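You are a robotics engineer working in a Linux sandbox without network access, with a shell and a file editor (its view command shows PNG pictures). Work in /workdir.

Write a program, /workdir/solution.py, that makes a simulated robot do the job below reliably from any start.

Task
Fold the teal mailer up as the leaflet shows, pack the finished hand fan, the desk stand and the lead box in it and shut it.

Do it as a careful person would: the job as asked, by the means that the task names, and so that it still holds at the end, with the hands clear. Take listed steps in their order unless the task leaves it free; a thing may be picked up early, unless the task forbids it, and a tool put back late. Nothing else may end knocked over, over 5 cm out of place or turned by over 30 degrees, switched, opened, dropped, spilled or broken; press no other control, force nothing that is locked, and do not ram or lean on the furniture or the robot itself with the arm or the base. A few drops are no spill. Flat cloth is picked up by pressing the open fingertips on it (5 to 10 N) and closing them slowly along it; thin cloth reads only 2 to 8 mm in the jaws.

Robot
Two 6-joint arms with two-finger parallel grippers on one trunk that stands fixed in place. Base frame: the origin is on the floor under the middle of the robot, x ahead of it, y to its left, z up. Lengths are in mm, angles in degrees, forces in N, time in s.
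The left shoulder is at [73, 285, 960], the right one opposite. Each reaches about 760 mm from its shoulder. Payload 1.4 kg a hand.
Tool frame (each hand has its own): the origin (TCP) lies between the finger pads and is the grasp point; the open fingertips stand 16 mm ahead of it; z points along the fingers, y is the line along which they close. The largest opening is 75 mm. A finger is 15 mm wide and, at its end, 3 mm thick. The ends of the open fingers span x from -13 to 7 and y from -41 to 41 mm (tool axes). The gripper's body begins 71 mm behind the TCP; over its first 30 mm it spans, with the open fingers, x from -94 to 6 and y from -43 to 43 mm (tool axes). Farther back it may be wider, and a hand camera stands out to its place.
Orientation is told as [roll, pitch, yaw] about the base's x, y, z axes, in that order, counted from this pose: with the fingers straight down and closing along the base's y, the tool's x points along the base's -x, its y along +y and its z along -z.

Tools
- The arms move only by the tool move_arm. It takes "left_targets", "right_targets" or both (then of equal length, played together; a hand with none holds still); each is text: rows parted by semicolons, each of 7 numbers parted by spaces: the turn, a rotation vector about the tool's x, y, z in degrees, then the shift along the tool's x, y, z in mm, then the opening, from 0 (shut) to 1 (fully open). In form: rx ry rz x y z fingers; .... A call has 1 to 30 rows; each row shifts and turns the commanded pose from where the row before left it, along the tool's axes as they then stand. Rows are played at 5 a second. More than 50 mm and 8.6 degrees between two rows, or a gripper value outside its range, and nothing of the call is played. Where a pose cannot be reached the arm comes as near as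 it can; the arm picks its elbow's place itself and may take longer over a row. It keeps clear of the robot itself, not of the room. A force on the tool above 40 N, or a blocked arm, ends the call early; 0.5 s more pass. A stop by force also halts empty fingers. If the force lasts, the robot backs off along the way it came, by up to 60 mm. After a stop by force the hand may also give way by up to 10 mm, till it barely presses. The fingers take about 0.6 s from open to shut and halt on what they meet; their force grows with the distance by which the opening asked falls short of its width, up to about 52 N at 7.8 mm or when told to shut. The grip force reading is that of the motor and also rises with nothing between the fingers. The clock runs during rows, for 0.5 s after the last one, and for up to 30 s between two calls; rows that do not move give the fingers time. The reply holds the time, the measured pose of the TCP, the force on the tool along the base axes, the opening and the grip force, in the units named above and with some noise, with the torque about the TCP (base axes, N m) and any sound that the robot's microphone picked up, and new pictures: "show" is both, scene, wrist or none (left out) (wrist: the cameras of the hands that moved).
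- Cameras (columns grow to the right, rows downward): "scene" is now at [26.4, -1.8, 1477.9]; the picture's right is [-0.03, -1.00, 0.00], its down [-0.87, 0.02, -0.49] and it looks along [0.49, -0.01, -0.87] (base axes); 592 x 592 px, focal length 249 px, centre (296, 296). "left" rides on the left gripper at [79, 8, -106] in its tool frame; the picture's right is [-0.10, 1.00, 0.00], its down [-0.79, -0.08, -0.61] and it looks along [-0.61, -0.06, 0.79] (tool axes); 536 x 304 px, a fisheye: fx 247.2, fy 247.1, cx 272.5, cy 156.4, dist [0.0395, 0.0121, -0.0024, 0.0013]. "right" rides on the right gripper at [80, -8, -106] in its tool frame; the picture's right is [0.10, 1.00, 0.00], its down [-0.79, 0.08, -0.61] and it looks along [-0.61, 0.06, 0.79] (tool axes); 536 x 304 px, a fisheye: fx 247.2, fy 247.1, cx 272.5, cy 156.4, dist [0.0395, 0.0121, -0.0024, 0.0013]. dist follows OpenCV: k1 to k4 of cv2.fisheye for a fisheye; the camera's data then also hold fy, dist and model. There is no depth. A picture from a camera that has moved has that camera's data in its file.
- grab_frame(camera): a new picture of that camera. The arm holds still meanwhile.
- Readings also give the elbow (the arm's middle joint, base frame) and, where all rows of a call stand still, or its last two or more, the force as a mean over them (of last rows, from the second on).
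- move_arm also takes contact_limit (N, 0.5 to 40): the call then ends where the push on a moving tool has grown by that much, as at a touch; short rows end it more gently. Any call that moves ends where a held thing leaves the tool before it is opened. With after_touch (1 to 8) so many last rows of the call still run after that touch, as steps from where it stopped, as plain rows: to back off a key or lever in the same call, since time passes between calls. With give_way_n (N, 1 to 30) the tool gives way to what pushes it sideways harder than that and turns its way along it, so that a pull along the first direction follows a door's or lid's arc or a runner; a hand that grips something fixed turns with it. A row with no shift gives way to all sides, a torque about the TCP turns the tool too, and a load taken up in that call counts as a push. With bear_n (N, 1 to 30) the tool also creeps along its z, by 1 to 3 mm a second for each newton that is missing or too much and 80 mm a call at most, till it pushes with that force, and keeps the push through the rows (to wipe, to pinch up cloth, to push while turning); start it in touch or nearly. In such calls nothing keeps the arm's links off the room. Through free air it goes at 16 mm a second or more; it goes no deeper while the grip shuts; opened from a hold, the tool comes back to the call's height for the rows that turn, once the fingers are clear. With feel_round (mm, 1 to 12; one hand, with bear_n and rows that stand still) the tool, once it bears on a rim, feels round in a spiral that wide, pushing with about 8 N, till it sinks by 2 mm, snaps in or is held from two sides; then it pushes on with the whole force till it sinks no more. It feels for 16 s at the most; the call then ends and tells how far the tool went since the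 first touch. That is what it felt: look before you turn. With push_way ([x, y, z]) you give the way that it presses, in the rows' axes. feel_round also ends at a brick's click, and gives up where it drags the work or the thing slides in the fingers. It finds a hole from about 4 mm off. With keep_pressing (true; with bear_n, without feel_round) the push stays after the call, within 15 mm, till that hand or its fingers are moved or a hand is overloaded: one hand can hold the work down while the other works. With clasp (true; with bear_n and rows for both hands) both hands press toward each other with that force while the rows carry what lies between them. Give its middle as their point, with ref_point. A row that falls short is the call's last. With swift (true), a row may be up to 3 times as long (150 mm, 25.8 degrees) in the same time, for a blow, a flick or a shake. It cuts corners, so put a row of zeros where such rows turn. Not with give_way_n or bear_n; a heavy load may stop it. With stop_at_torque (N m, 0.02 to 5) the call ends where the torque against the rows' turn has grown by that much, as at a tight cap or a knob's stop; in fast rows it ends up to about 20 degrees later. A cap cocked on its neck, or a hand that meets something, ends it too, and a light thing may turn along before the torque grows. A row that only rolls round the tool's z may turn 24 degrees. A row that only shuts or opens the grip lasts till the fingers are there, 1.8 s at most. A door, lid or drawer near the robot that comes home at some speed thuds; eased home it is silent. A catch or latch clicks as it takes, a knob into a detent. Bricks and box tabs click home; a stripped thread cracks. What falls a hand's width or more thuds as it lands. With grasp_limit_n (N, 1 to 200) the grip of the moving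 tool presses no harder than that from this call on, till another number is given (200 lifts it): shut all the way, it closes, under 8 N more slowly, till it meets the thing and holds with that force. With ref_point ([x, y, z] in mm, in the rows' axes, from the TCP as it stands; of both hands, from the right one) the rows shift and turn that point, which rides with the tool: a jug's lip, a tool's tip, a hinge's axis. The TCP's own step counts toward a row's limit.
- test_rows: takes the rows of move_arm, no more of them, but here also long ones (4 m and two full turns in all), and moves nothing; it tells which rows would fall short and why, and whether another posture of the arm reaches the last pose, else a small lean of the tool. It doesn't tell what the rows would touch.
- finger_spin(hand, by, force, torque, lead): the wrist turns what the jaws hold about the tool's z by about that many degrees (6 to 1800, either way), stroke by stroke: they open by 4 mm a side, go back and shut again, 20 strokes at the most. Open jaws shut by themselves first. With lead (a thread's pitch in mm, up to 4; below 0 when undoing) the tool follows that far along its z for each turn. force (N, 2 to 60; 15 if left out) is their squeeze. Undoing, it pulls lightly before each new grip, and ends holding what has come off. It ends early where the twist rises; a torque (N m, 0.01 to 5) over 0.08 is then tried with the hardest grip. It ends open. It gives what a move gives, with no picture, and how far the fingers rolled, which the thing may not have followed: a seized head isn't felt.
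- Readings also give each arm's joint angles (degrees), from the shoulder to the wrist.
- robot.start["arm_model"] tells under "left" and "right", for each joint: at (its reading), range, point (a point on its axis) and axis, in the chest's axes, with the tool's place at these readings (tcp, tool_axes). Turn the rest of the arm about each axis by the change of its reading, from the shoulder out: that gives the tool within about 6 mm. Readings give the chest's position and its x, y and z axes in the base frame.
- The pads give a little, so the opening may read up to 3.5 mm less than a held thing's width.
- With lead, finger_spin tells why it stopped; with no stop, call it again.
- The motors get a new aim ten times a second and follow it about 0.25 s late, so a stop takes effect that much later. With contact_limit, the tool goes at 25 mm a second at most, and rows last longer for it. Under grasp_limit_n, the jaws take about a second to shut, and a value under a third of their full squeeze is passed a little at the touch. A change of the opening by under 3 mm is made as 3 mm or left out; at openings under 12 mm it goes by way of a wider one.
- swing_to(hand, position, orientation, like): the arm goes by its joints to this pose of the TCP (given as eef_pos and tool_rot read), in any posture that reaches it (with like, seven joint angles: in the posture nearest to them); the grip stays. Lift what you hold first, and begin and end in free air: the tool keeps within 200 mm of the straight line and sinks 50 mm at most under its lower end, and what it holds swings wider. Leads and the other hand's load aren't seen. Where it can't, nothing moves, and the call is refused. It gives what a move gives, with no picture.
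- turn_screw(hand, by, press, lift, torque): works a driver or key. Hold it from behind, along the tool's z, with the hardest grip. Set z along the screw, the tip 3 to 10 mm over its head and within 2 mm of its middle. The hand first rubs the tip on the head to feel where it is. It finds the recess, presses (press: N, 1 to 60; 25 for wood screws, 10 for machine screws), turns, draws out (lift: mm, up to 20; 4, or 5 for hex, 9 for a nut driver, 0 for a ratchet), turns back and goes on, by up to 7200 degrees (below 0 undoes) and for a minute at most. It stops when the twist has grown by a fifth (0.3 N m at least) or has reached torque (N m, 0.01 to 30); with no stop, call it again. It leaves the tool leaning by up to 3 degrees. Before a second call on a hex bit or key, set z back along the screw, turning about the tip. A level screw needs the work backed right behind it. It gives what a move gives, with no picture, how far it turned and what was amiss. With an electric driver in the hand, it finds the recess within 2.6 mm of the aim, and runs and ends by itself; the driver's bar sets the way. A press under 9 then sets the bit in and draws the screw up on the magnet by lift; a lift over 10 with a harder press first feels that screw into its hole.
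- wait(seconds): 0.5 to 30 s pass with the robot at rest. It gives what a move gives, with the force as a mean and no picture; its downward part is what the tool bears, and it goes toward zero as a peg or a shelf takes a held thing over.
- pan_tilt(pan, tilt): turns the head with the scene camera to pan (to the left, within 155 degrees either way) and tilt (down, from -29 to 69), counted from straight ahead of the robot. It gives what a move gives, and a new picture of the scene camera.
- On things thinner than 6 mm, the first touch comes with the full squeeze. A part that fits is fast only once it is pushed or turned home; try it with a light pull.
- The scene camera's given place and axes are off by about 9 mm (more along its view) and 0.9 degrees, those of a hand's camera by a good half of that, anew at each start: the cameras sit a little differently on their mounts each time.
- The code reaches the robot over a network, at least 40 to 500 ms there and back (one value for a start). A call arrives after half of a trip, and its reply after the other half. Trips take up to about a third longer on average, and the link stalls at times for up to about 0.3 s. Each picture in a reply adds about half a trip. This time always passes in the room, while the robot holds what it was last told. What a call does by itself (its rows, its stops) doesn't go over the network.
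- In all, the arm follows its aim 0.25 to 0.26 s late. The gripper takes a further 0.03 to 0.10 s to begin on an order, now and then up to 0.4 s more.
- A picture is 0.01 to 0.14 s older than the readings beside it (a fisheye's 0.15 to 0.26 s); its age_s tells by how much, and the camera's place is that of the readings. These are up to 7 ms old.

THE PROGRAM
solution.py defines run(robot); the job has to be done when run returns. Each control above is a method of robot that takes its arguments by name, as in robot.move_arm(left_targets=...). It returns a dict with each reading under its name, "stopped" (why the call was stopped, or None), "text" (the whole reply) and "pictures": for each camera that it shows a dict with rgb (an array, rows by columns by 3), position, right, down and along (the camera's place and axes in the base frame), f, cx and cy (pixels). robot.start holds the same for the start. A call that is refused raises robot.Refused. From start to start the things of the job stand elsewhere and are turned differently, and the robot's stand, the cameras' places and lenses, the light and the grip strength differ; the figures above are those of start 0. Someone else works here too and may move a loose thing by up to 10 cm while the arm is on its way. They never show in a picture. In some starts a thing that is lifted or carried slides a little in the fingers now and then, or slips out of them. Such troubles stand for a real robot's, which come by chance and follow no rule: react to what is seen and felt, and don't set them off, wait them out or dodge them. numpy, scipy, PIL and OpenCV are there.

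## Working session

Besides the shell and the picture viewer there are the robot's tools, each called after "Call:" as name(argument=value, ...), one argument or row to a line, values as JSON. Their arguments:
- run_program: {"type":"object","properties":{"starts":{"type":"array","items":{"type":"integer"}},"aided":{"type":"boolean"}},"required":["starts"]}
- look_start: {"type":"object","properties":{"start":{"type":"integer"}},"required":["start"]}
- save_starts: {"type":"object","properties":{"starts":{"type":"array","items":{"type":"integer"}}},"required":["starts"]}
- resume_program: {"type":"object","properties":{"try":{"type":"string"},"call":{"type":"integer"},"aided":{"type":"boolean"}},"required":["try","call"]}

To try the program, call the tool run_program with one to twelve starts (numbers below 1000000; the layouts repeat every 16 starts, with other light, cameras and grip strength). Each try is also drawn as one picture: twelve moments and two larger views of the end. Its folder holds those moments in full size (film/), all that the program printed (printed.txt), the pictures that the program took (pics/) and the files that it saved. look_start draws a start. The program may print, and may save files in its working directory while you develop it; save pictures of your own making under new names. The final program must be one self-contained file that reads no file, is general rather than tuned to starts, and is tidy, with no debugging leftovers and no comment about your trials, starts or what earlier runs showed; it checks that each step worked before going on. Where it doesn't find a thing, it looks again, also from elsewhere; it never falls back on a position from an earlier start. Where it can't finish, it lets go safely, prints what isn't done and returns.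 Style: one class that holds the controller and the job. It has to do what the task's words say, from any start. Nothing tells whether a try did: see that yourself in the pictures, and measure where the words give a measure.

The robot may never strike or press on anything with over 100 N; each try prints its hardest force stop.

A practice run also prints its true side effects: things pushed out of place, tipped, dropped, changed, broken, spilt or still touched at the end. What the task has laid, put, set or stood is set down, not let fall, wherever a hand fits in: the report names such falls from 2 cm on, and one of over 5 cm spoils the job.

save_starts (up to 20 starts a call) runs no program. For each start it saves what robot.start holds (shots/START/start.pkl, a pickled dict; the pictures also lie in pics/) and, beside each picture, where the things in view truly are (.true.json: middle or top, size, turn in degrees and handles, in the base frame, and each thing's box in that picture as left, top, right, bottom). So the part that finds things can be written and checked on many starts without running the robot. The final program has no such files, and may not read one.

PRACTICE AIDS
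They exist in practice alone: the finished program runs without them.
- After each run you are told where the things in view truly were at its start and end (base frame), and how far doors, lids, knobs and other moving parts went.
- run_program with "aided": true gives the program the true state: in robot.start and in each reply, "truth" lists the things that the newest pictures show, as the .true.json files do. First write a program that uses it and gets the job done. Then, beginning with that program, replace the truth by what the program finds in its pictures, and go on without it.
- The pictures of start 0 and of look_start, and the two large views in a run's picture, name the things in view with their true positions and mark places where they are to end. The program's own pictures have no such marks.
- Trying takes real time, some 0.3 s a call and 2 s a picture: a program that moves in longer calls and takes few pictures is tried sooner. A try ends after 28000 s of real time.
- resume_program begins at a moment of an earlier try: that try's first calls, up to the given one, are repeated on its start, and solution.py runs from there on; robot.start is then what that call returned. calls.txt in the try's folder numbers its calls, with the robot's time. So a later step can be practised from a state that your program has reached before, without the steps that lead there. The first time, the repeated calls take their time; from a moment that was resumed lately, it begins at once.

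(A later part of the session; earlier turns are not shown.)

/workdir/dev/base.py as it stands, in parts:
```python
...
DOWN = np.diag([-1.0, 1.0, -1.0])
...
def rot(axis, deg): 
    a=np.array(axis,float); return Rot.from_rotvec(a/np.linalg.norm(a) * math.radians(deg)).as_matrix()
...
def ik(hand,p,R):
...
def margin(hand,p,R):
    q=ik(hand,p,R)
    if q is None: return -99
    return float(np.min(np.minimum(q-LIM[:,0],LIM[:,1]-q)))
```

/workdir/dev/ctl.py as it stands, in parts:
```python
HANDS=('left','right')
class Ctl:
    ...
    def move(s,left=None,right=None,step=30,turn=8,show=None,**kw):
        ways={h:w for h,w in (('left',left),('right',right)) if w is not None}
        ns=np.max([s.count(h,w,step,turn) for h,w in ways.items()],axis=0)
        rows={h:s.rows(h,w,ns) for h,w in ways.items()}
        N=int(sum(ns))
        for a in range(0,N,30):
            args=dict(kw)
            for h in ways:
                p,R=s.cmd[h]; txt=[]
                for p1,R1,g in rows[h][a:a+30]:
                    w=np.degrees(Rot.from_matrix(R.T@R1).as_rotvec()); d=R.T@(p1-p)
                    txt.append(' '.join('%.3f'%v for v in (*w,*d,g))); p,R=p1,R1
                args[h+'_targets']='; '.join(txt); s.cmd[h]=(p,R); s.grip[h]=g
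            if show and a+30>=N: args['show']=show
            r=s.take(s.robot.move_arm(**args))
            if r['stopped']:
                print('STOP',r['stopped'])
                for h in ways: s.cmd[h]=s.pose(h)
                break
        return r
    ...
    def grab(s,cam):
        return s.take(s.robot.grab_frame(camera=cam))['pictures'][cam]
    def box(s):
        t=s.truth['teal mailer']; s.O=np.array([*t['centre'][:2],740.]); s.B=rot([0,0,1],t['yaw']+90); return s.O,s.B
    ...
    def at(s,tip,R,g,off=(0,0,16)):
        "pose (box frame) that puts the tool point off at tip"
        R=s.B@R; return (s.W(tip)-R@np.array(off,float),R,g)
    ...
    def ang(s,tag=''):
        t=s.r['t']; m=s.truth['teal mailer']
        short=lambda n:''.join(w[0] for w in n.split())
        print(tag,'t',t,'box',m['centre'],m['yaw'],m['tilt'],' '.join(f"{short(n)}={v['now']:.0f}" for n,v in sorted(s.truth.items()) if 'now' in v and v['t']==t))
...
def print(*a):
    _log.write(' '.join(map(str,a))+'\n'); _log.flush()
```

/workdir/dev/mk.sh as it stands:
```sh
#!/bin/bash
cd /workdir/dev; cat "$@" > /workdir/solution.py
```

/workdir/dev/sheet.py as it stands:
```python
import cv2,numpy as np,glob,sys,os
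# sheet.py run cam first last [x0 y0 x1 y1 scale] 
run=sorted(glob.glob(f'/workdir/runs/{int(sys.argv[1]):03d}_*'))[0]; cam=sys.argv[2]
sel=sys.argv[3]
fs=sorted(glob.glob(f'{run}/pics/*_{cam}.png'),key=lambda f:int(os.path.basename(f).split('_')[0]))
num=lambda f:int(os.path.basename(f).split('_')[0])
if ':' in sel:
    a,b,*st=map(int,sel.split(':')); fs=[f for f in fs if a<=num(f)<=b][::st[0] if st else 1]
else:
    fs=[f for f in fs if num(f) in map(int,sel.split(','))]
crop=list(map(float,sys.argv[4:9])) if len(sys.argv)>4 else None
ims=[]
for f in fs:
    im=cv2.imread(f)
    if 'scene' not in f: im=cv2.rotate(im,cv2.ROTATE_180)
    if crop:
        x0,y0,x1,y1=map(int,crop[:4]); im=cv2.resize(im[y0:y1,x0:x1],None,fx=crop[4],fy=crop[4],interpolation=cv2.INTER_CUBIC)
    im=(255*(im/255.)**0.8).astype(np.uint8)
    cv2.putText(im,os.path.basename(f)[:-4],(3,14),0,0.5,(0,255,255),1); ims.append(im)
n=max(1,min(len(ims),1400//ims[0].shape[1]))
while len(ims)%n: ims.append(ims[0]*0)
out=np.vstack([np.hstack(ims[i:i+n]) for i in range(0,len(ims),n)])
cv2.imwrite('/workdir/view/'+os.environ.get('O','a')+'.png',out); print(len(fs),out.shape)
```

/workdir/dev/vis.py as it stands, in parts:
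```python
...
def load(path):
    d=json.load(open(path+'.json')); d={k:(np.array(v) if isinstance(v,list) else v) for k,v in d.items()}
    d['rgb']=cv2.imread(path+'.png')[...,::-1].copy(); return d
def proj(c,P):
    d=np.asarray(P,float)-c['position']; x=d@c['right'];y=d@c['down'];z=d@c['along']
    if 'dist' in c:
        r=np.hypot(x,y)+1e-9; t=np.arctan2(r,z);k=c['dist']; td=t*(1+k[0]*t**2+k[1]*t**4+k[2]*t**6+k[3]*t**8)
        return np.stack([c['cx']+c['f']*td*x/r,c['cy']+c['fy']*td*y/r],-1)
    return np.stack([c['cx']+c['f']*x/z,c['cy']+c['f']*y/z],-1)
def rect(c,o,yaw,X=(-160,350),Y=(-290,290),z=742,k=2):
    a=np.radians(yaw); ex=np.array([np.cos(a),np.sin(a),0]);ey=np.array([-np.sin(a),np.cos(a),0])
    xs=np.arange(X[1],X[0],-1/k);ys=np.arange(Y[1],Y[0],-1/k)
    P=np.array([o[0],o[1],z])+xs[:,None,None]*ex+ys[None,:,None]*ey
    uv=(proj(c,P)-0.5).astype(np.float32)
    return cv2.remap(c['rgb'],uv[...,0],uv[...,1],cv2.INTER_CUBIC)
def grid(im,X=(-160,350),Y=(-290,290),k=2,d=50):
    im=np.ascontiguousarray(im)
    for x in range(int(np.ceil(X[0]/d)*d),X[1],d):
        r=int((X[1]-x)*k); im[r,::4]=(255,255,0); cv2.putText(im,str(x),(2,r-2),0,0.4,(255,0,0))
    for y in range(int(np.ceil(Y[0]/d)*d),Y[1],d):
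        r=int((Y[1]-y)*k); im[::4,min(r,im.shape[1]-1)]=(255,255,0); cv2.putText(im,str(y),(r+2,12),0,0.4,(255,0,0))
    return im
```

Call:
run_program(
  starts=[4],
  aided=true,
)

```text
start 4: the program ran to its end; ended at 100 s after 27 calls; force stops 0; side effects: fan box is still touched; picture: runs/006_start4/film.png
truly, at the start (base frame, mm): teal mailer middle [324.0, 43.0, 741.0], turned -94.0 degrees; finished hand fan middle [546.0, 307.0, 762.0], turned 34.0 degrees; teal mailer inside top [328.0, 43.0, 743.0], turned -94.0 degrees; desk stand middle [421.0, -282.0, 753.0], turned 1.0 degrees; lead box middle [651.0, -131.0, 751.0], turned -96.0 degrees; teal mailer right wall top middle [312.0, -138.0, 741.0], turned to 0.0 degrees (shut 90.0, open 0.0); teal mailer right outer wall middle [315.0, -102.0, 741.0], turned to 0.0 degrees (shut 90.0, open 0.0); teal mailer right inner wall middle [310.0, -173.0, 741.0], turned to 0.0 degrees (shut 90.0, open 0.0); teal mailer right front ear middle [220.0, -89.0, 741.0], turned to -0.0 degrees (shut 90.0, open 0.0); teal mailer right back ear middle [410.0, -101.0, 741.0], turned to 0.0 degrees (shut 90.0, open 0.0); teal mailer left outer wall middle [333.0, 189.0, 741.0], turned to 0.0 degrees (shut 90.0, open 0.0); teal mailer left front ear middle [238.0, 188.0, 741.0], turned to -0.0 degrees (shut 90.0, open 0.0); teal mailer front wall middle [228.0, 50.0, 741.0], turned to 0.0 degrees (shut 90.0, open 0.0); teal mailer left wall top middle [335.0, 225.0, 741.0], turned to 0.0 degrees (shut 90.0, open 0.0); teal mailer left back ear middle [428.0, 176.0, 741.0], turned to 0.0 degrees (shut 90.0, open 0.0); teal mailer back wall middle [420.0, 37.0, 741.0], turned to -0.0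 degrees (shut 90.0, open 0.0)
truly, at the end (base frame, mm): teal mailer middle [305.0, 64.0, 741.0], turned -94.0 degrees; finished hand fan middle [546.0, 307.0, 762.0], turned 34.0 degrees; teal mailer inside top [309.0, 64.0, 743.0], turned -94.0 degrees; lead box middle [651.0, -131.0, 751.0], turned -96.0 degrees; teal mailer back wall middle [401.0, 58.0, 741.0], turned to 0.0 degrees (shut 90.0, open 0.0); teal mailer right back ear middle [390.0, -81.0, 742.0], turned to 0.0 degrees (shut 90.0, open 0.0); teal mailer right outer wall middle [295.0, -81.0, 742.0], turned to 0.0 degrees (shut 90.0, open 0.0); teal mailer left front ear middle [219.0, 209.0, 742.0], turned to -0.0 degrees (shut 90.0, open 0.0); teal mailer right wall top middle [292.0, -117.0, 742.0], turned to -0.0 degrees (shut 90.0, open 0.0); teal mailer left outer wall middle [315.0, 210.0, 742.0], turned to 0.0 degrees (shut 90.0, open 0.0); teal mailer left wall top middle [317.0, 246.0, 742.0], turned to -0.0 degrees (shut 90.0, open 0.0); teal mailer front wall middle [209.0, 71.0, 742.0], turned to 0.0 degrees (shut 90.0, open 0.0); teal mailer lid middle [496.0, 51.0, 742.0], turned to -0.0 degrees (shut 90.0, open 0.0); teal mailer right lid wing middle [488.0, -75.0, 741.0], turned to 0.0 degrees (shut 90.0, open 0.0); teal mailer left inner wall middle [320.0, 281.0, 742.0], turned to -0.0 degrees (shut 90.0, open 0.0); teal mailer right front ear middle [200.0, -68.0, 742.0], turned to 0.0 degrees (shut 90.0, open 0.0)
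truly, parts that move: teal mailer right wall top turns from 90 (shut) to 0 (open) degrees: 0 at the start, 0 to 0 on the way, -0 at the end; teal mailer right outer wall turns from 90 (shut) to 0 (open) degrees: 0 at the start, 0 to 0.2 on the way, 0 at the end; teal mailer right inner wall turns from 90 (shut) to 0 (open) degrees: 0 at the start, 0 to 0 on the way, -0 at the end; teal mailer right front ear turns from 90 (shut) to 0 (open) degrees: -0 at the start, -0 to -0 on the way, 0 at the end; teal mailer right back ear turns from 90 (shut) to 0 (open) degrees: 0 at the start, 0 to 0 on the way, 0 at the end; teal mailer left outer wall turns from 90 (shut) to 0 (open) degrees: 0 at the start, 0 to 0 on the way, 0 at the end; teal mailer left front ear turns from 90 (shut) to 0 (open) degrees: -0 at the start, -0 to -0 on the way, -0 at the end; teal mailer front wall turns from 90 (shut) to 0 (open) degrees: 0 at the start, 0 to 0.1 on the way, 0 at the end
```

```bash
cd /workdir && cat runs/006*/log.txt | sed -E 's/ [a-z]+=-?0\b//g'; python3 dev/sheet.py 6 scene 3:30:2 200 240 400 420 1.7
```

```text
dragged t 9.1 box [313.0, 61.0, 741.0] -94.0 0
[-8.6 23.8  9.3] [5.1, -3.7, 11.0]
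[0.7 0.  0.7] [ 0.7  0.  -0.7]
0 [ 85.7  30.1 151.3  -9.5 134.4 -11.6]
45 [ 82.3  20.3 151.8  -3.5 133.8 -16.3]
90 [ 74.5  17.  151.6  -7.1 131.8 -26.6]
120 [ 69.3  19.8 151.  -13.4 130.  -33. ]
150 [ 65.8  25.6 150.1 -21.  128.6 -37.2]
under t 18.9 box [303.0, 61.0, 741.0] -94.0 0
at 20 t 20.9 box [303.0, 61.0, 741.0] -94.0 0
    [-103.8  120.4   93.2] [-0.2, 0.5, -1.5]
   back -15 t 22.5 box [303.0, 61.0, 741.0] -94.0 0
at 40 t 24.4 box [303.0, 61.0, 741.0] -94.0 0
    [-96.9 125.6 101.9] [-0.7, -0.8, -1.9]
   back -15 t 26.4 box [303.0, 61.0, 741.0] -94.0 0
at 60 t 28.8 box [303.0, 62.0, 741.0] -94.0 0
    [-84.3 135.8 110.2] [0.8, -0.5, -2.4]
   back -15 t 31.1 box [303.0, 62.0, 741.0] -94.0 0
at 80 t 33.9 box [303.0, 62.0, 741.0] -94.0 0
    [-76.9 148.9 111. ] [0.3, -0.7, -0.1]
   back -5 t 36.5 box [303.0, 62.0, 741.0] -94.0 0
at 100 t 39.5 box [303.0, 62.0, 741.0] -94.0 0
    [-63.  156.7 112.1] [-0.3, -1.0, 0.4]
   back 15 t 42.0 box [303.0, 62.0, 741.0] -94.0 0
at 120 t 45.0 box [303.0, 62.0, 741.0] -94.0 0
    [-49.7 162.4 107.5] [-0.7, -0.5, 1.7]
   back 35 t 47.5 box [304.0, 62.0, 741.0] -94.0 0
at 140 t 50.5 box [304.0, 62.0, 741.0] -94.0 0
    [-41.5 165.4  94.6] [0.3, -0.7, 1.9]
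   back 55 t 53.1 box [304.0, 62.0, 741.0] -94.0 0
at 160 t 56.1 box [304.0, 63.0, 741.0] -94.0 0
    [-37.1 167.   79.3] [-0.8, -1.3, 1.8]
   back 75 t 58.6 box [304.0, 63.0, 741.0] -94.0 0
10s t 69.4 box [304.0, 63.0, 741.0] -94.0 0 
40s t 100.2 box [305.0, 64.0, 741.0] -94.0 0 
10 (918, 1360, 3)
```

View /workdir/view/a.png

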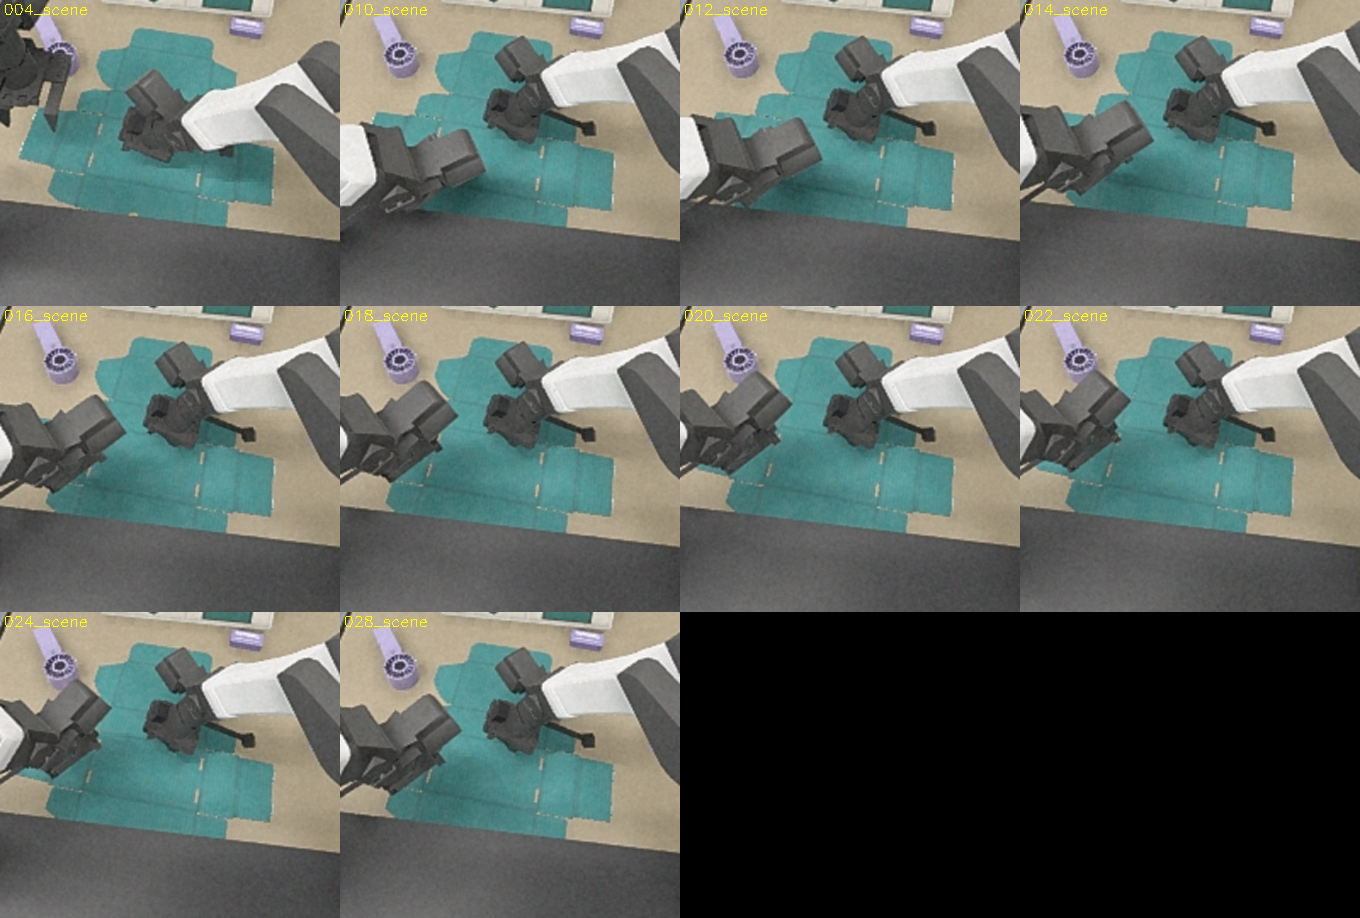

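```bash
cd /workdir && cat >> dev/base.py <<'E'
def fk(hand,q,jac=False):
    s=1 if hand=='left' else -1
    pts=np.array([[60,300*s,960],[80,300*s,960],[80,300*s,1224],[325,300*s,1284],[399,300*s,1284],[399,300*s,1284]],float)
    axs=np.array([[0,0,-s],[0,1,0],[0,1,0],[0,1,0],[0,0,s],[-s,0,0]],float)
    dq=np.radians(np.array(q,float)-[0,0,90,0,90,0])
    R=np.eye(3);p=np.zeros(3);P=[];A=[]
    for c,a,d in zip(pts,axs,dq):
        P.append(R@c+p);A.append(R@a)
        Ri=Rot.from_rotvec(a*d).as_matrix(); p=R@(c-Ri@c)+p; R=R@Ri
    p=R@np.array([565.3,300*s,1240])+p; R=R@np.array([[0,0,1],[0,1,0],[-1,0,0.]])
    if not jac: return p,R
    A=np.array(A); return p,R,np.vstack([np.cross(A,p-np.array(P)).T/1000,A.T])
E
python3 - <<'E'
import re
s=open('/workdir/dev/ctl.py').read()
s=s.replace("""            if r['stopped']:
""","""            REC.append(dict(cmd=dict(s.cmd),hands=list(ways),r={k:v for k,v in r.items() if k!='pictures'},pics={k:{a:b for a,b in v.items() if a!='rgb'} for k,v in r.get('pictures',{}).items()}))
            pickle.dump(REC,open('rec.pkl','wb'))
            extra=[l for l in r['text'].split('\\n') if not l.startswith(('t:','left_','right_','chest','head','left joints','right joints'))]
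            if extra: print('TEXT',extra)
            if r['stopped']:
""")
s="REC=[]\n"+s
open('/workdir/dev/ctl.py','w').write(s)
E
cat > dev/e5.py <<'E'
def run(robot):
    c=Ctl(robot); c.box()
    rng=np.random.default_rng(int(c.O[0]))
    park={'left':([250,420,950],DOWN,1),'right':([250,-420,950],DOWN,1)}
    c.move(left=[park['left']],right=[park['right']],show='scene')
    for h in HANDS:
        sg=1 if h=='left' else -1
        k=0
        while k<16:
            R=rot([0,0,1],-sg*rng.uniform(-20,100))@DOWN
            ax=rng.uniform(0,360); R=rot([math.cos(math.radians(ax)),math.sin(math.radians(ax)),0],rng.uniform(0,35))@R
            tip=[rng.uniform(-40,80),sg*rng.uniform(-20,180),rng.uniform(30,110)]
            w=c.at(tip,R,rng.choice([0,1]))
            q=ik(h,*w[:2])
            if margin(h,*w[:2])<12 or q[2]>135 or q[0]>55: continue
            k+=1
            up=(w[0]+[0,0,30],w[1],w[2])
            c.move(**{h:[up,w,w,w]},step=25,show='wrist')
            if k%2==0:
                for z in (-5,-25):
                    w2=c.at([tip[0],tip[1],z],R,0)
                    c.move(**{h:[w2,w2,w2]},step=15,show='wrist')
                c.move(**{h:[up]})
        c.move(**{h:[park[h]]})
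    c.grab('scene'); c.ang()
E
dev/mk.sh base.py ctl.py e5.py
```

```text
(no output)
```

Call:
run_program(
  starts=[4,15],
  aided=true,
)

```text
start 4: the program ran to its end; ended at 191 s after 84 calls; force stops 0; side effects: none; picture: runs/007_start4/film.png
truly, at the start (base frame, mm): teal mailer middle [324.0, 43.0, 741.0], turned -94.0 degrees; finished hand fan middle [546.0, 307.0, 762.0], turned 34.0 degrees; teal mailer inside top [328.0, 43.0, 743.0], turned -94.0 degrees; desk stand middle [421.0, -282.0, 753.0], turned 1.0 degrees; lead box middle [651.0, -131.0, 751.0], turned -96.0 degrees; teal mailer right wall top middle [312.0, -138.0, 741.0], turned to 0.0 degrees (shut 90.0, open 0.0); teal mailer right outer wall middle [315.0, -102.0, 741.0], turned to 0.0 degrees (shut 90.0, open 0.0); teal mailer right inner wall middle [310.0, -173.0, 741.0], turned to 0.0 degrees (shut 90.0, open 0.0); teal mailer right front ear middle [220.0, -89.0, 741.0], turned to -0.0 degrees (shut 90.0, open 0.0); teal mailer right back ear middle [410.0, -101.0, 741.0], turned to 0.0 degrees (shut 90.0, open 0.0); teal mailer left outer wall middle [333.0, 189.0, 741.0], turned to 0.0 degrees (shut 90.0, open 0.0); teal mailer left front ear middle [238.0, 188.0, 741.0], turned to -0.0 degrees (shut 90.0, open 0.0); teal mailer front wall middle [228.0, 50.0, 741.0], turned to 0.0 degrees (shut 90.0, open 0.0); teal mailer left wall top middle [335.0, 225.0, 741.0], turned to 0.0 degrees (shut 90.0, open 0.0); teal mailer left back ear middle [428.0, 176.0, 741.0], turned to 0.0 degrees (shut 90.0, open 0.0); teal mailer back wall middle [420.0, 37.0, 741.0], turned to -0.0 degrees (shut 90.0, open 0.0)
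truly, at the end (base frame, mm): teal mailer middle [350.0, 46.0, 741.0], turned -92.0 degrees; finished hand fan middle [546.0, 307.0, 762.0], turned 34.0 degrees; teal mailer inside top [354.0, 45.0, 743.0], turned -92.0 degrees; desk stand middle [421.0, -282.0, 753.0], turned 1.0 degrees; lead box middle [651.0, -131.0, 751.0], turned -96.0 degrees; folded orange t-shirt middle [410.0, -524.0, 769.0], turned -89.0 degrees; folded orange t-shirt middle [416.0, -532.0, 749.0], turned -91.0 degrees; teal mailer left inner wall middle [359.0, 263.0, 742.0], turned to -0.0 degrees (shut 90.0, open 0.0); black charging lead middle [329.0, 613.0, 742.0]; teal mailer left wall top middle [358.0, 227.0, 742.0], turned to 0.7 degrees (shut 90.0, open 0.0); teal mailer left front ear middle [261.0, 188.0, 742.0], turned to 0.0 degrees (shut 90.0, open 0.0); teal mailer right inner wall middle [342.0, -171.0, 742.0], turned to 0.0 degrees (shut 90.0, open 0.0); narrow black plug middle [451.0, 588.0, 745.0], turned -90.0 degrees; teal mailer left outer wall middle [356.0, 191.0, 742.0], turned to 0.0 degrees (shut 90.0, open 0.0); teal mailer right wall top middle [343.0, -136.0, 742.0], turned to 0.6 degrees (shut 90.0, open 0.0); wide black plug middle [452.0, 636.0, 745.0], turned -90.0 degrees
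truly, parts that move: teal mailer right wall top turns from 90 (shut) to 0 (open) degrees: 0 at the start, 0 to 0.8 on the way, 0.6 at the end; teal mailer right outer wall turns from 90 (shut) to 0 (open) degrees: 0 at the start, 0 to 0 on the way, 0 at the end; teal mailer right inner wall turns from 90 (shut) to 0 (open) degrees: 0 at the start, 0 to 0 on the way, 0 at the end; teal mailer right front ear turns from 90 (shut) to 0 (open) degrees: -0 at the start, -0 to 0.2 on the way, 0.2 at the end; teal mailer right back ear turns from 90 (shut) to 0 (open) degrees: 0 at the start, 0 to 0.1 on the way, 0.1 at the end; teal mailer left outer wall turns from 90 (shut) to 0 (open) degrees: 0 at the start, -0.1 to 0.1 on the way, 0 at the end; teal mailer left front ear turns from 90 (shut) to 0 (open) degrees: -0 at the start, -0 to -0 on the way, 0 at the end; teal mailer front wall turns from 90 (shut) to 0 (open) degrees: 0 at the start, 0 to 0.2 on the way, 0.2 at the end

start 15: the program ran to its end; ended at 203 s after 84 calls; force stops 0; side effects: none; picture: runs/007_start15/film.png
truly, at the start (base frame, mm): teal mailer middle [362.0, -72.0, 741.0], turned -90.0 degrees; finished hand fan middle [521.0, 265.0, 762.0], turned -39.0 degrees; teal mailer inside top [366.0, -72.0, 743.0], turned -90.0 degrees; desk stand middle [258.0, -361.0, 753.0], turned -4.0 degrees; lead box middle [552.0, -306.0, 751.0], turned 95.0 degrees; teal mailer left front ear middle [267.0, 67.0, 741.0], turned to -0.0 degrees (shut 90.0, open 0.0); teal mailer left outer wall middle [362.0, 74.0, 741.0], turned to 0.0 degrees (shut 90.0, open 0.0); teal mailer front wall middle [266.0, -72.0, 741.0], turned to 0.0 degrees (shut 90.0, open 0.0);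 teal mailer left wall top middle [363.0, 110.0, 741.0], turned to 0.0 degrees (shut 90.0, open 0.0); teal mailer right outer wall middle [361.0, -218.0, 741.0], turned to 0.0 degrees (shut 90.0, open 0.0); teal mailer right wall top middle [361.0, -254.0, 741.0], turned to 0.0 degrees (shut 90.0, open 0.0); teal mailer right front ear middle [266.0, -211.0, 741.0], turned to -0.0 degrees (shut 90.0, open 0.0); teal mailer left inner wall middle [363.0, 145.0, 741.0], turned to 0.0 degrees (shut 90.0, open 0.0); teal mailer right inner wall middle [361.0, -289.0, 741.0], turned to 0.0 degrees (shut 90.0, open 0.0); teal mailer right back ear middle [457.0, -211.0, 741.0], turned to 0.0 degrees (shut 90.0, open 0.0); teal mailer left back ear middle [458.0, 66.0, 741.0], turned to 0.0 degrees (shut 90.0, open 0.0)
truly, at the end (base frame, mm): teal mailer middle [392.0, -48.0, 742.0], turned -90.0 degrees; finished hand fan middle [521.0, 265.0, 762.0], turned -39.0 degrees; teal mailer inside top [396.0, -48.0, 743.0], turned -90.0 degrees; desk stand middle [258.0, -361.0, 753.0], turned -4.0 degrees; lead box middle [552.0, -306.0, 751.0], turned 95.0 degrees; black charging lead middle [329.0, 563.0, 742.0]; folded orange t-shirt middle [410.0, -574.0, 769.0], turned -89.0 degrees; teal mailer right inner wall middle [392.0, -265.0, 742.0], turned to 0.1 degrees (shut 90.0, open 0.0); folded orange t-shirt middle [416.0, -582.0, 749.0], turned -91.0 degrees; narrow black plug middle [451.0, 538.0, 745.0], turned -90.0 degrees; teal mailer right front ear middle [297.0, -187.0, 742.0], turned to 0.2 degrees (shut 90.0, open 0.0); teal mailer right wall top middle [392.0, -230.0, 742.0], turned to 0.8 degrees (shut 90.0, open 0.0); wide black plug middle [452.0, 586.0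, 745.0], turned -90.0 degrees; teal mailer right outer wall middle [392.0, -194.0, 741.0], turned to -0.0 degrees (shut 90.0, open 0.0); teal mailer left inner wall middle [392.0, 169.0, 742.0], turned to -0.0 degrees (shut 90.0, open 0.0); teal mailer left wall top middle [392.0, 134.0, 742.0], turned to 0.0 degrees (shut 90.0, open 0.0)
truly, parts that move: teal mailer left front ear turns from 90 (shut) to 0 (open) degrees: -0 at the start, -0 to -0 on the way, 0 at the end; teal mailer left outer wall turns from 90 (shut) to 0 (open) degrees: 0 at the start, 0 to 0.4 on the way, 0.1 at the end; teal mailer front wall turns from 90 (shut) to 0 (open) degrees: 0 at the start, 0 to 0.3 on the way, 0.3 at the end; teal mailer left wall top turns from 90 (shut) to 0 (open) degrees: 0 at the start, 0 to 0 on the way, 0 at the end; teal mailer right outer wall turns from 90 (shut) to 0 (open) degrees: 0 at the start, -0.1 to 0.2 on the way, -0 at the end; teal mailer right wall top turns from 90 (shut) to 0 (open) degrees: 0 at the start, 0 to 0.9 on the way, 0.8 at the end; teal mailer right front ear turns from 90 (shut) to 0 (open) degrees: -0 at the start, -0 to 0.2 on the way, 0.2 at the end; teal mailer left inner wall turns from 90 (shut) to 0 (open) degrees: 0 at the start, 0 to 0 on the way, -0 at the end
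```

```bash
cd /workdir; cat runs/00[78]*/log.txt | cut -c1-250 | head -20; cat > dev/fitk.py <<'E'
import sys,glob; sys.path.insert(0,'dev')
from base import *
import matplotlib
E
python3 -c "import matplotlib" ; python3 -c "import mujoco"; pip list 2>/dev/null | head -30; which gcc g++ cc
```

```text
 t 202.7 box [392.0, -48.0, 742.0] -90.0 0 
 t 190.7 box [350.0, 46.0, 741.0] -92.0 0 Traceback (most recent call last):
  File "<string>", line 1, in <module>
    import matplotlib
ModuleNotFoundError: No module named 'matplotlib'
which: no gcc in (/usr/local/sbin:/usr/local/bin:/usr/sbin:/usr/bin:/sbin:/bin)
which: no g++ in (/usr/local/sbin:/usr/local/bin:/usr/sbin:/usr/bin:/sbin:/bin)
which: no cc in (/usr/local/sbin:/usr/local/bin:/usr/sbin:/usr/bin:/sbin:/bin)
```

```bash
cd /workdir && cat > dev/fitk2.py <<'E'
import sys,glob; sys.path.insert(0,'dev')
from base import *
np.set_printoptions(precision=2,linewidth=200,floatmode='fixed',sign=' ')
run='runs/007_start4'
rec=pickle.load(open(run+'/rec.pkl','rb'))
h='right';qp=None;n=0
for x in rec:
    r=x['r']; q=np.delete(np.array(r[h+'_joint angles']),2)
    if h in x['hands'] and qp is not None:
        qc=ik(h,*x['cmd'][h]); J=fk(h,q,True)[2]
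        print('%4.0f'%r[h+'_eef_pos'][2],qc-q,-J.T@np.r_[r[h+'_wrist_force'],r[h+'_moment']],np.sign(q-qp).astype(int))
        n+=1
        if n>22: break
    qp=q
E
python3 dev/fitk2.py
```

```text
 830 [ 0.08  1.17  0.68 -0.44  0.40 -0.79] [-0.05  0.54  0.27 -0.05  0.05 -0.00] [ 1  1 -1 -1  1  1]
 822 [-0.06 -0.07  0.96 -0.71  0.53  1.00] [-0.42  0.43  0.59  0.32  0.15 -0.03] [-1 -1  1  1  1  1]
 759 [-0.16  0.99  0.73 -1.13  0.53  0.80] [-0.52  0.63  0.32 -0.08  0.18  0.02] [ 1  1  1 -1  0  1]
 758 [-0.16  3.27  0.86 -3.34  0.53  0.80] [-0.24  3.49  1.39 -0.82 -0.02  0.14] [ 0  1  0 -1  0  0]
 836 [-0.06 -1.23 -0.68  2.30  0.43  0.80] [-0.15  0.01  0.24  0.29  0.04 -0.01] [-1 -1 -1  1  1  0]
 798 [ 0.23  0.42  0.79 -0.82 -0.70 -0.54] [-0.13  0.36  0.57  0.23  0.02 -0.01] [ 1 -1  1 -1 -1 -1]
 848 [-0.02  0.94  0.59 -0.91  0.68  0.76] [-0.09  0.35  0.22 -0.03  0.02  0.07] [-1 -1  1 -1  1  1]
 762 [-0.12  2.26  0.65 -1.50 -0.42  0.46] [-0.51  2.85  0.68 -0.09 -0.20  0.07] [ 1  1  1 -1  1  1]
 760 [-0.42  4.48  0.81  0.73 -3.42  1.06] [-0.37  5.73  0.95 -0.07 -0.96  0.27] [ 1  1  0 -1  1 -1]
 865 [ 0.48 -1.23 -0.77  3.41 -0.52  0.86] [-0.01 -0.51 -0.49 -0.12  0.08  0.00] [-1 -1 -1  1 -1  1]
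 811 [-0.35  1.02  0.87 -0.68 -0.47 -0.40] [-0.11  0.41  0.43  0.06  0.02 -0.03] [-1  1 -1  1 -1 -1]
 860 [-0.35  0.85  1.10 -0.85 -0.56  0.74] [-0.04  0.14 -0.18 -0.28 -0.01  0.03] [-1  1 -1  1 -1  1]
 758 [-0.45  0.86  0.90 -1.55 -0.46  0.54] [ 0.27  0.80  0.32 -0.19 -0.08  0.05] [ 1  1  1 -1 -1  1]
 756 [ 0.05  3.17  0.92 -3.98  1.14  0.54] [ 0.76  3.29  0.82 -1.15  0.23  0.04] [-1  1  0 -1 -1  0]
 869 [-0.05 -1.56 -0.73  2.09  0.54 -0.26] [-0.44 -0.16 -0.11  0.02  0.21 -0.08] [ 1 -1 -1  1  1  1]
 853 [ 0.25  0.21  1.00 -0.65 -0.65 -0.26] [-0.02  0.52  0.53  0.20  0.06 -0.06] [ 1 -1  1 -1 -1 -1]
 801 [ 0.08  0.89  0.77 -0.74 -0.73 -0.21] [-0.01  0.40  0.30  0.03  0.07 -0.07] [-1 -1  1 -1 -1 -1]
 757 [-0.02  0.95  1.09 -1.72 -0.63 -0.31] [ 0.45  0.94  0.26 -0.20 -0.05 -0.01] [ 1  1  1 -1 -1  1]
 755 [ 0.98  3.51  1.13 -4.71  1.87 -0.31] [ 1.25  4.07  1.01 -0.96  0.56 -0.24] [-1  1  1 -1 -1  0]
 816 [ 0.28 -1.23 -0.78  2.13  0.77 -0.21] [ 0.02 -0.15 -0.04  0.09 -0.04  0.02] [ 1 -1 -1  1  1 -1]
 794 [ 0.28  0.85  0.23 -0.83  0.80  0.73] [ 0.04  0.45  0.34  0.12  0.02 -0.00] [ 1  1  1 -1  1  1]
 826 [-0.12  0.91 -0.01 -0.16 -0.92 -0.46] [-0.23 -0.24 -0.84 -0.61 -0.02  0.08] [-1  1 -1  1 -1 -1]
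 757 [-0.12  1.00  0.85 -0.90 -0.62 -0.46] [-0.20  0.42 -0.08 -0.27  0.21 -0.05] [ 0  1  1 -1 -1  0]
```

```bash
cd /workdir && cat > dev/geo.py <<'E'
import sys,glob; sys.path.insert(0,'dev')
from base import *
acc={}
def add(tr):
    m=[t for t in tr if t['name']=='teal mailer']
    if not m: return
    m=m[0]
    for t in tr:
        if 'pivot' in t and 'mailer' in t['name']:
            fw=[u for u in tr if u['name']=='teal mailer left inner wall']
            B=rot([0,0,1],m['yaw']+90);O=np.array(m['centre'])
            acc.setdefault(t['name'],[]).append(np.r_[B.T@(np.array(t['centre'])-O),B.T@(np.array(t['pivot'])-O),B.T@np.array(t['axis']),t['shut_open'][0]])
for run in sorted(glob.glob('runs/007*')):
    for x in pickle.load(open(run+'/rec.pkl','rb')): add(x['r'].get('truth') or [])
for f in glob.glob('shots/*/pics/*.true.json'): add(json.load(open(f))['things'])
for k,v in sorted(acc.items()): print('%-32s'%k,len(v),np.mean(v,0))
E
python3 dev/geo.py; python3 dev/sheet.py 7 left 3:30:2 0 0 536 304 0.85
```

```text
teal mailer back wall            199 [96.7 -0.   0.1 64.  -0.   0.   0.  -1.   0.  90. ]
teal mailer front wall           208 [-96.3  -0.1   0.3 -64.    0.1  -0.1  -0.    1.    0.   90. ]
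teal mailer left back ear        156 [ 95.2 138.6   0.4  97.3 109.9   0.1   1.    0.    0.   90. ]
teal mailer left front ear       170 [-95.3 138.6   0.3 -97.3 109.8   0.3   1.    0.   -0.   90. ]
teal mailer left inner wall      117 [  0.1 217.1   0.3   0.1 185.1   0.2   1.    0.    0.   90. ]
teal mailer left lid wing        64 [192.6 126.1   0.4 190.  101.8   0.1   1.   -0.    0.   90. ]
teal mailer left outer wall      174 [ -0.2 146.    0.2  -0.1 113.3   0.    1.    0.    0.   90. ]
teal mailer left wall top        140 [ -0.1 181.9   0.2  -0.  178.3   0.1   1.    0.    0.   90. ]
teal mailer lid                  155 [191.5   0.1   0.3 129.    0.    0.    0.   -1.    0.   90. ]
teal mailer right back ear       150 [  95.4 -138.6    0.4   97.4 -109.7    0.1   -1.    -0.     0.    90. ]
teal mailer right front ear      161 [ -95.  -138.8    0.4  -97.1 -110.     0.4   -1.    -0.     0.    90. ]
teal mailer right inner wall     127 [   0.6 -217.1    0.3    0.4 -185.     0.3   -1.    -0.     0.    90. ]
teal mailer right lid wing       67 [ 192.9 -125.8    0.3  189.9 -101.5    0.1   -1.    -0.     0.    90. ]
teal mailer right outer wall     174 [   0.2 -146.     0.2    0.1 -113.3   -0.    -1.    -0.     0.    90. ]
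teal mailer right wall top       141 [   0.4 -181.9    0.2    0.5 -178.4    0.1   -1.    -0.     0.    90. ]
teal mailer tuck flap            19 [282.8   0.4  -0.2 253.7   0.3  -0.1   0.   -1.    0.   90. ]
8 (774, 1368, 3)
```

View /workdir/view/a.png

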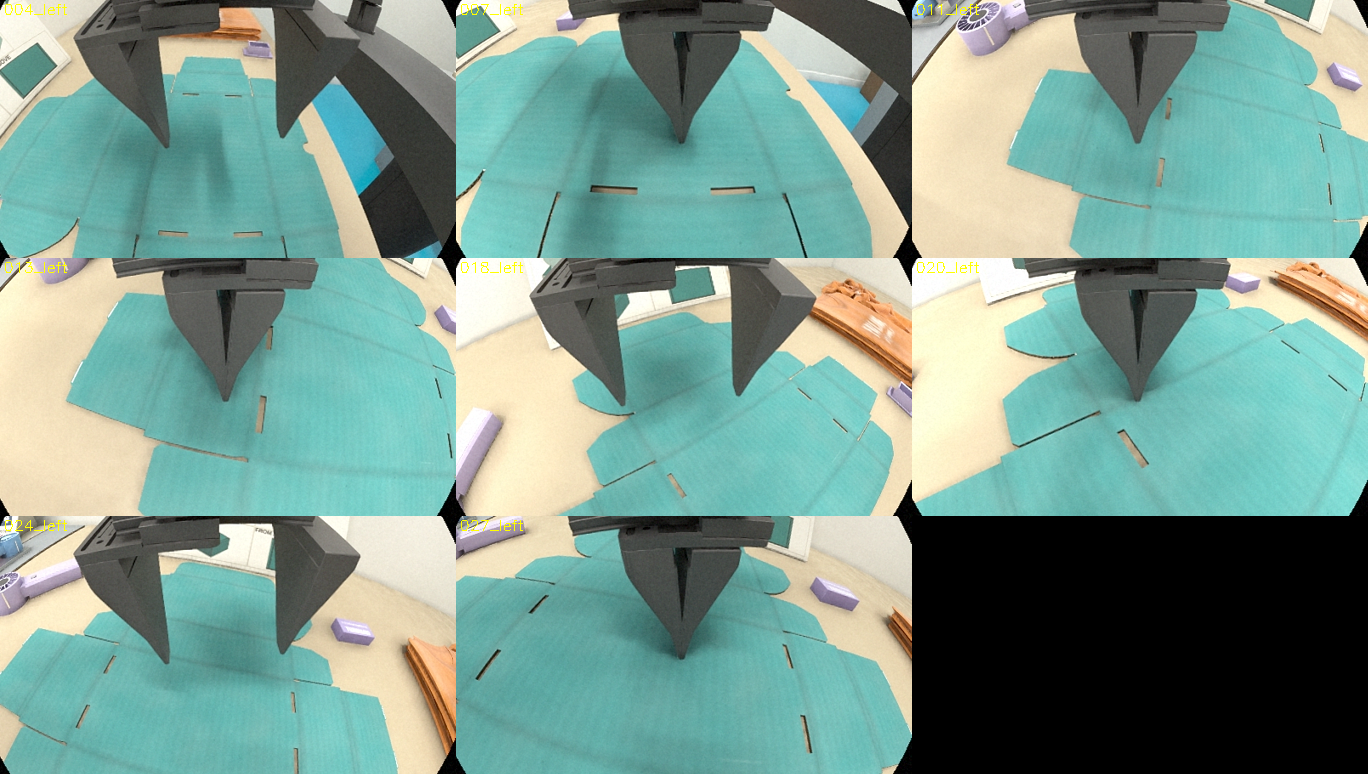

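```bash
cd /workdir && cat > dev/fit0.py <<'E'
import sys,glob; sys.path.insert(0,'/workdir/dev')
from base import *
from vis import *
from scipy.ndimage import map_coordinates
HALF=[(-128.5,10),(-128.5,109.8),(-127,109.8),(-127,150),(-112,170),(-66,170),(-64,170),(-64,178.3),(-60,178.3),(-60,249),(60,249),(60,178.3),(64,178.3),(64,170),(66,170),(112,170),(127,150),(127,109.8),(129,109.8),(129,101.7),(133,101.7),(148,130),(165,147),(185,158),(225,158),(248,101.7),(253.7,101.7),(253.7,98),(297,98),(308,93),(312,83),(312,0)]
def samples(half,d=6):
    poly=np.array(half+[(x,-y) for x,y in half[::-1]][1:],float); P=[];N=[]
    for a,b in zip(poly[:-1],poly[1:]):
        L=np.linalg.norm(b-a)
        if L<9: continue
        n=int(L/d); t=(np.arange(n)+.5)/n; e=(b-a)/L
        P.append(a+t[:,None]*(b-a)); N.append(np.tile([-e[1],e[0]],(n,1)))
    P=np.vstack(P);N=np.vstack(N)
    return np.c_[P,np.full(len(P),3.)],np.c_[N,np.zeros(len(P))]
def teal(rgb):
    f=cv2.GaussianBlur(rgb.astype(np.float32),(0,0),0.7); R,G,B=f[...,0],f[...,1],f[...,2]
    return (G-R)/(G+R+20), f.mean(-1), (B-G)/(B+G+20)
def moved(c,x):
    R=Rot.from_rotvec(np.radians(x[3:])).as_matrix(); d=dict(c)
    d['position']=c['position']+x[:3]
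    for k in ('right','down','along'): d[k]=R@c[k]
    return d
def inbox(c,O,B):
    d=dict(c); d['position']=B.T@(c['position']-O)
    for k in ('right','down','along'): d[k]=B.T@c[k]
    return d
def fit(c,P,N,dbg=None):
    T,V,Bl=teal(c['rgb']); H,W=T.shape; x=np.zeros(6)
    for rng in (30,25,20,12,8,5,4,3):
        cc=moved(c,x); uv=proj(cc,P); tn=proj(cc,P+np.cross([0,0,1],N))-uv; n=np.c_[tn[:,1],-tn[:,0]]; n/=np.linalg.norm(n,axis=1)[:,None]
        n*=np.sign(np.sum(n*(proj(cc,P+N)-uv),1))[:,None]
        s=np.arange(-rng-3,rng+3.1,0.5); pts=uv[:,None]+s[None,:,None]*n[:,None]-0.5
        g=lambda im:map_coordinates(im,[pts[...,1],pts[...,0]],order=1,cval=np.nan)
        t=g(T);v=g(V)
        D=t[:,4:-8]-t[:,8:-4]; ok=(t[:,:-12]>0.15)&(t[:,12:]<0.02)&(v[:,12:]>0.9*v[:,:-12])
        D=np.where(ok,D,0)*np.exp(-0.5*(s[6:-6]/rng)**2); D=np.nan_to_num(D); i=D.argmax(1); good=D.max(1)>0.04
        e=[]
        for k in np.nonzero(good)[0]:
            seg=t[k,i[k]:i[k]+13]; lv=(seg[0]+seg[-1])/2; j=np.nonzero(seg<lv)[0][0]
            e.append(s[i[k]+j-1]+0.5*(seg[j-1]-lv)/(seg[j-1]-seg[j]))
        if len(e)<10: return None
        tgt=uv[good]+np.array(e)[:,None]*n[good]; ng=n[good]
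        for it in range(4):
            res=lambda x:np.sum((proj(moved(c,x),P[good])-tgt)*ng,1)
            r=res(x); J=np.stack([(res(x+d*.01)-r)/.01 for d in np.eye(6)],1)
            w=1/(1+(r/(rng/4))**2); pr=1/np.array([20,20,20,5,5,5.])**2*(rng/3)**2
            A=J.T@(J*w[:,None])+np.diag(pr); x=x-np.linalg.solve(A,J.T@(w*r)+pr*x)
    r=res(x)
    return x,np.sqrt(np.diag(np.linalg.inv(A))),good.sum(),np.median(abs(r))
if __name__=='__main__':
    P,N=samples(HALF); acc=0;wsum=0;out=[]
    for run in sorted(glob.glob('runs/007*')):
        rec=pickle.load(open(run+'/rec.pkl','rb'))
        files={}
        for f in glob.glob(run+'/pics/*t.json'):
            files[tuple(json.load(open(f))['position'])]=f[:-5]
        for x in rec:
            for cam,pc in x['pics'].items():
                if cam=='scene': continue
                m=[t for t in x['r']['truth'] if t['name']=='teal mailer']
                if not m: continue
                m=m[0]; O=np.array([*m['centre'][:2],740.]);B=rot([0,0,1],m['yaw']+90)
                c=inbox(load(files[tuple(pc['position'])]),O,B)
                f=fit(c,P,N)
                if f is None: continue
                cc=moved(c,f[0]); out.append((run,cam,x,O,B,c,cc,f))
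                if f[1][:3].max()<1.5 and f[3]<1.2:
                    im=rect(cc,(0,0),0,X=(-140,325),Y=(-265,265),z=3,k=3).astype(np.float32)
                    xs=np.arange(325,-140,-1/3);ys=np.arange(265,-265,-1/3)
                    G=np.stack(np.broadcast_arrays(xs[:,None],ys[None],3.),-1); d=G-cc['position']; dist=np.linalg.norm(d,axis=-1)
                    T,V,_=teal(im); w=(cc['position'][2]/dist)*(150/dist)**4*cv2.erode((((T>0.12)|(V>90))).astype(np.uint8)|cv2.morphologyEx(((T>0.12)|(V>90)).astype(np.uint8),cv2.MORPH_CLOSE,np.ones((25,25))),np.ones((15,15)))
                    acc=acc+im*w[...,None];wsum=wsum+w
    pickle.dump([(a,b,x,O,B,{k:v for k,v in c.items() if k!='rgb'},{k:v for k,v in cc.items() if k!='rgb'},f) for a,b,x,O,B,c,cc,f in out],open('dev/fits.pkl','wb'))
    for o in out[::6]: print(o[0][-7:],o[1],o[7][0],o[7][1],o[7][2],round(o[7][3],2))
    im=(acc/(wsum[...,None]+1e-9)).astype(np.uint8); cv2.imwrite('view/mosaic.png',im[...,::-1])
    im=((im[:,:795].astype(float)+im[:,::-1][:,:795])/2).astype(np.uint8)
    cv2.polylines(im,[np.array([((265-y)*3,(325-x)*3) for x,y in HALF],np.int32)],False,(255,0,0))
    cv2.imwrite('view/a.png',grid(im,X=(-140,325),Y=(1,265),k=3,d=20)[...,::-1])
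E
python3 dev/fit0.py
```

```text
start15 left [-8.1 -6.3 -2.6 -2.2 -1.3  2.3] [0.5 0.7 0.5 0.1 0.1 0.1] 185 0.3
start15 left [-8.5 -5.  -5.3 -1.5 -2.   2. ] [0.5 0.4 0.7 0.1 0.2 0.1] 93 0.35
start15 left [-9.  -3.7 -7.3 -1.6 -1.7  2.3] [0.7 1.1 0.6 0.1 0.1 0.1] 179 0.35
start15 left [-11.5  -1.5  -1.7  -3.3  -0.8   2.6] [0.8 1.3 1.8 0.5 0.4 0.2] 76 0.32
start15 left [-10.9  -5.5  -3.7  -1.2  -1.6   2.2] [0.4 0.4 0.5 0.1 0.1 0.1] 201 0.22
start15 left [-8.7 -6.7 -3.2 -1.6 -1.4  2. ] [0.3 0.5 0.3 0.1 0.1 0.1] 170 0.32
start15 right [-2.6 -1.6  6.  -2.4  2.2 -0.8] [0.7 1.5 0.6 0.2 0.1 0.2] 124 0.26
start15 right [-0.6  1.   7.4 -2.1  1.  -1. ] [0.8 0.5 0.7 0.1 0.3 0.1] 88 0.32
start15 right [ 3.8 -3.5 11.2 -2.8  1.  -0.4] [0.5 0.5 0.4 0.1 0.1 0.1] 171 0.46
start15 right [-1.8 -3.9  5.4 -1.6  1.9 -0.8] [0.4 0.6 0.5 0.2 0.2 0.1] 73 0.27
start15 right [-0.5 -0.8  7.3 -2.2  0.2 -0.7] [0.4 1.1 0.4 0.2 0.1 0.1] 137 0.22
_start4 left [-11.6  -2.1   2.6  -1.8  -2.2   2.4] [0.6 0.3 0.8 0.1 0.1 0.1] 154 0.29
_start4 left [-10.6   4.3   3.5  -0.7  -1.9   2.8] [0.5 0.3 0.4 0.1 0.1 0.1] 134 0.3
_start4 left [-9.4 -8.7  0.3 -3.5 -3.   3. ] [0.4 0.9 0.4 0.1 0.1 0.1] 143 0.23
_start4 left [-13.1   2.9   2.1  -1.2  -2.1   2.8] [1.1 0.6 0.4 0.1 0.1 0.1] 114 0.25
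_start4 left [-12.1  -5.1  -2.2  -2.2  -3.2   3.6] [0.3 0.4 0.4 0.1 0.1 0.1] 146 0.29
_start4 right [ 1.5 -8.7  5.9 -0.2  2.7 -1. ] [0.7 1.3 0.5 0.2 0.1 0.1] 154 0.45
_start4 right [-6.3 -5.7  2.5  0.8  1.9  0.4] [1.2 1.1 0.5 0.1 0.1 0.3] 110 0.18
_start4 right [ -0.5 -12.6   4.7  -0.    2.5  -0.5] [0.7 1.1 0.6 0.1 0.1 0.1] 179 0.32
_start4 right [ 1.5 -3.3 10.7  0.5  1.7 -1.5] [0.4 2.  1.  0.3 0.1 0.2] 93 0.31
_start4 right [-0.1 -2.3  7.8  0.8  1.7 -0.7] [0.5 0.8 0.4 0.1 0.1 0.1] 190 0.36
_start4 right [-1.7 -8.2  8.6  0.6  1.7 -0.5] [1.2 1.7 0.8 0.2 0.1 0.2] 96 0.24Traceback (most recent call last):
  File "/workdir/dev/fit0.py", line 78, in <module>
    cv2.imwrite('view/a.png',grid(im,X=(-140,325),Y=(1,265),k=3,d=20)[...,::-1])
                             ~~~~^^^^^^^^^^^^^^^^^^^^^^^^^^^^^^^^^^^^
  File "/workdir/dev/vis.py", line 20, in grid
    r=int((X[1]-x)*k); im[r,::4]=(255,255,0); cv2.putText(im,str(x),(2,r-2),0,0.4,(255,0,0))
                       ~~^^^^^^^
IndexError: index 1395 is out of bounds for axis 0 with size 1395
```

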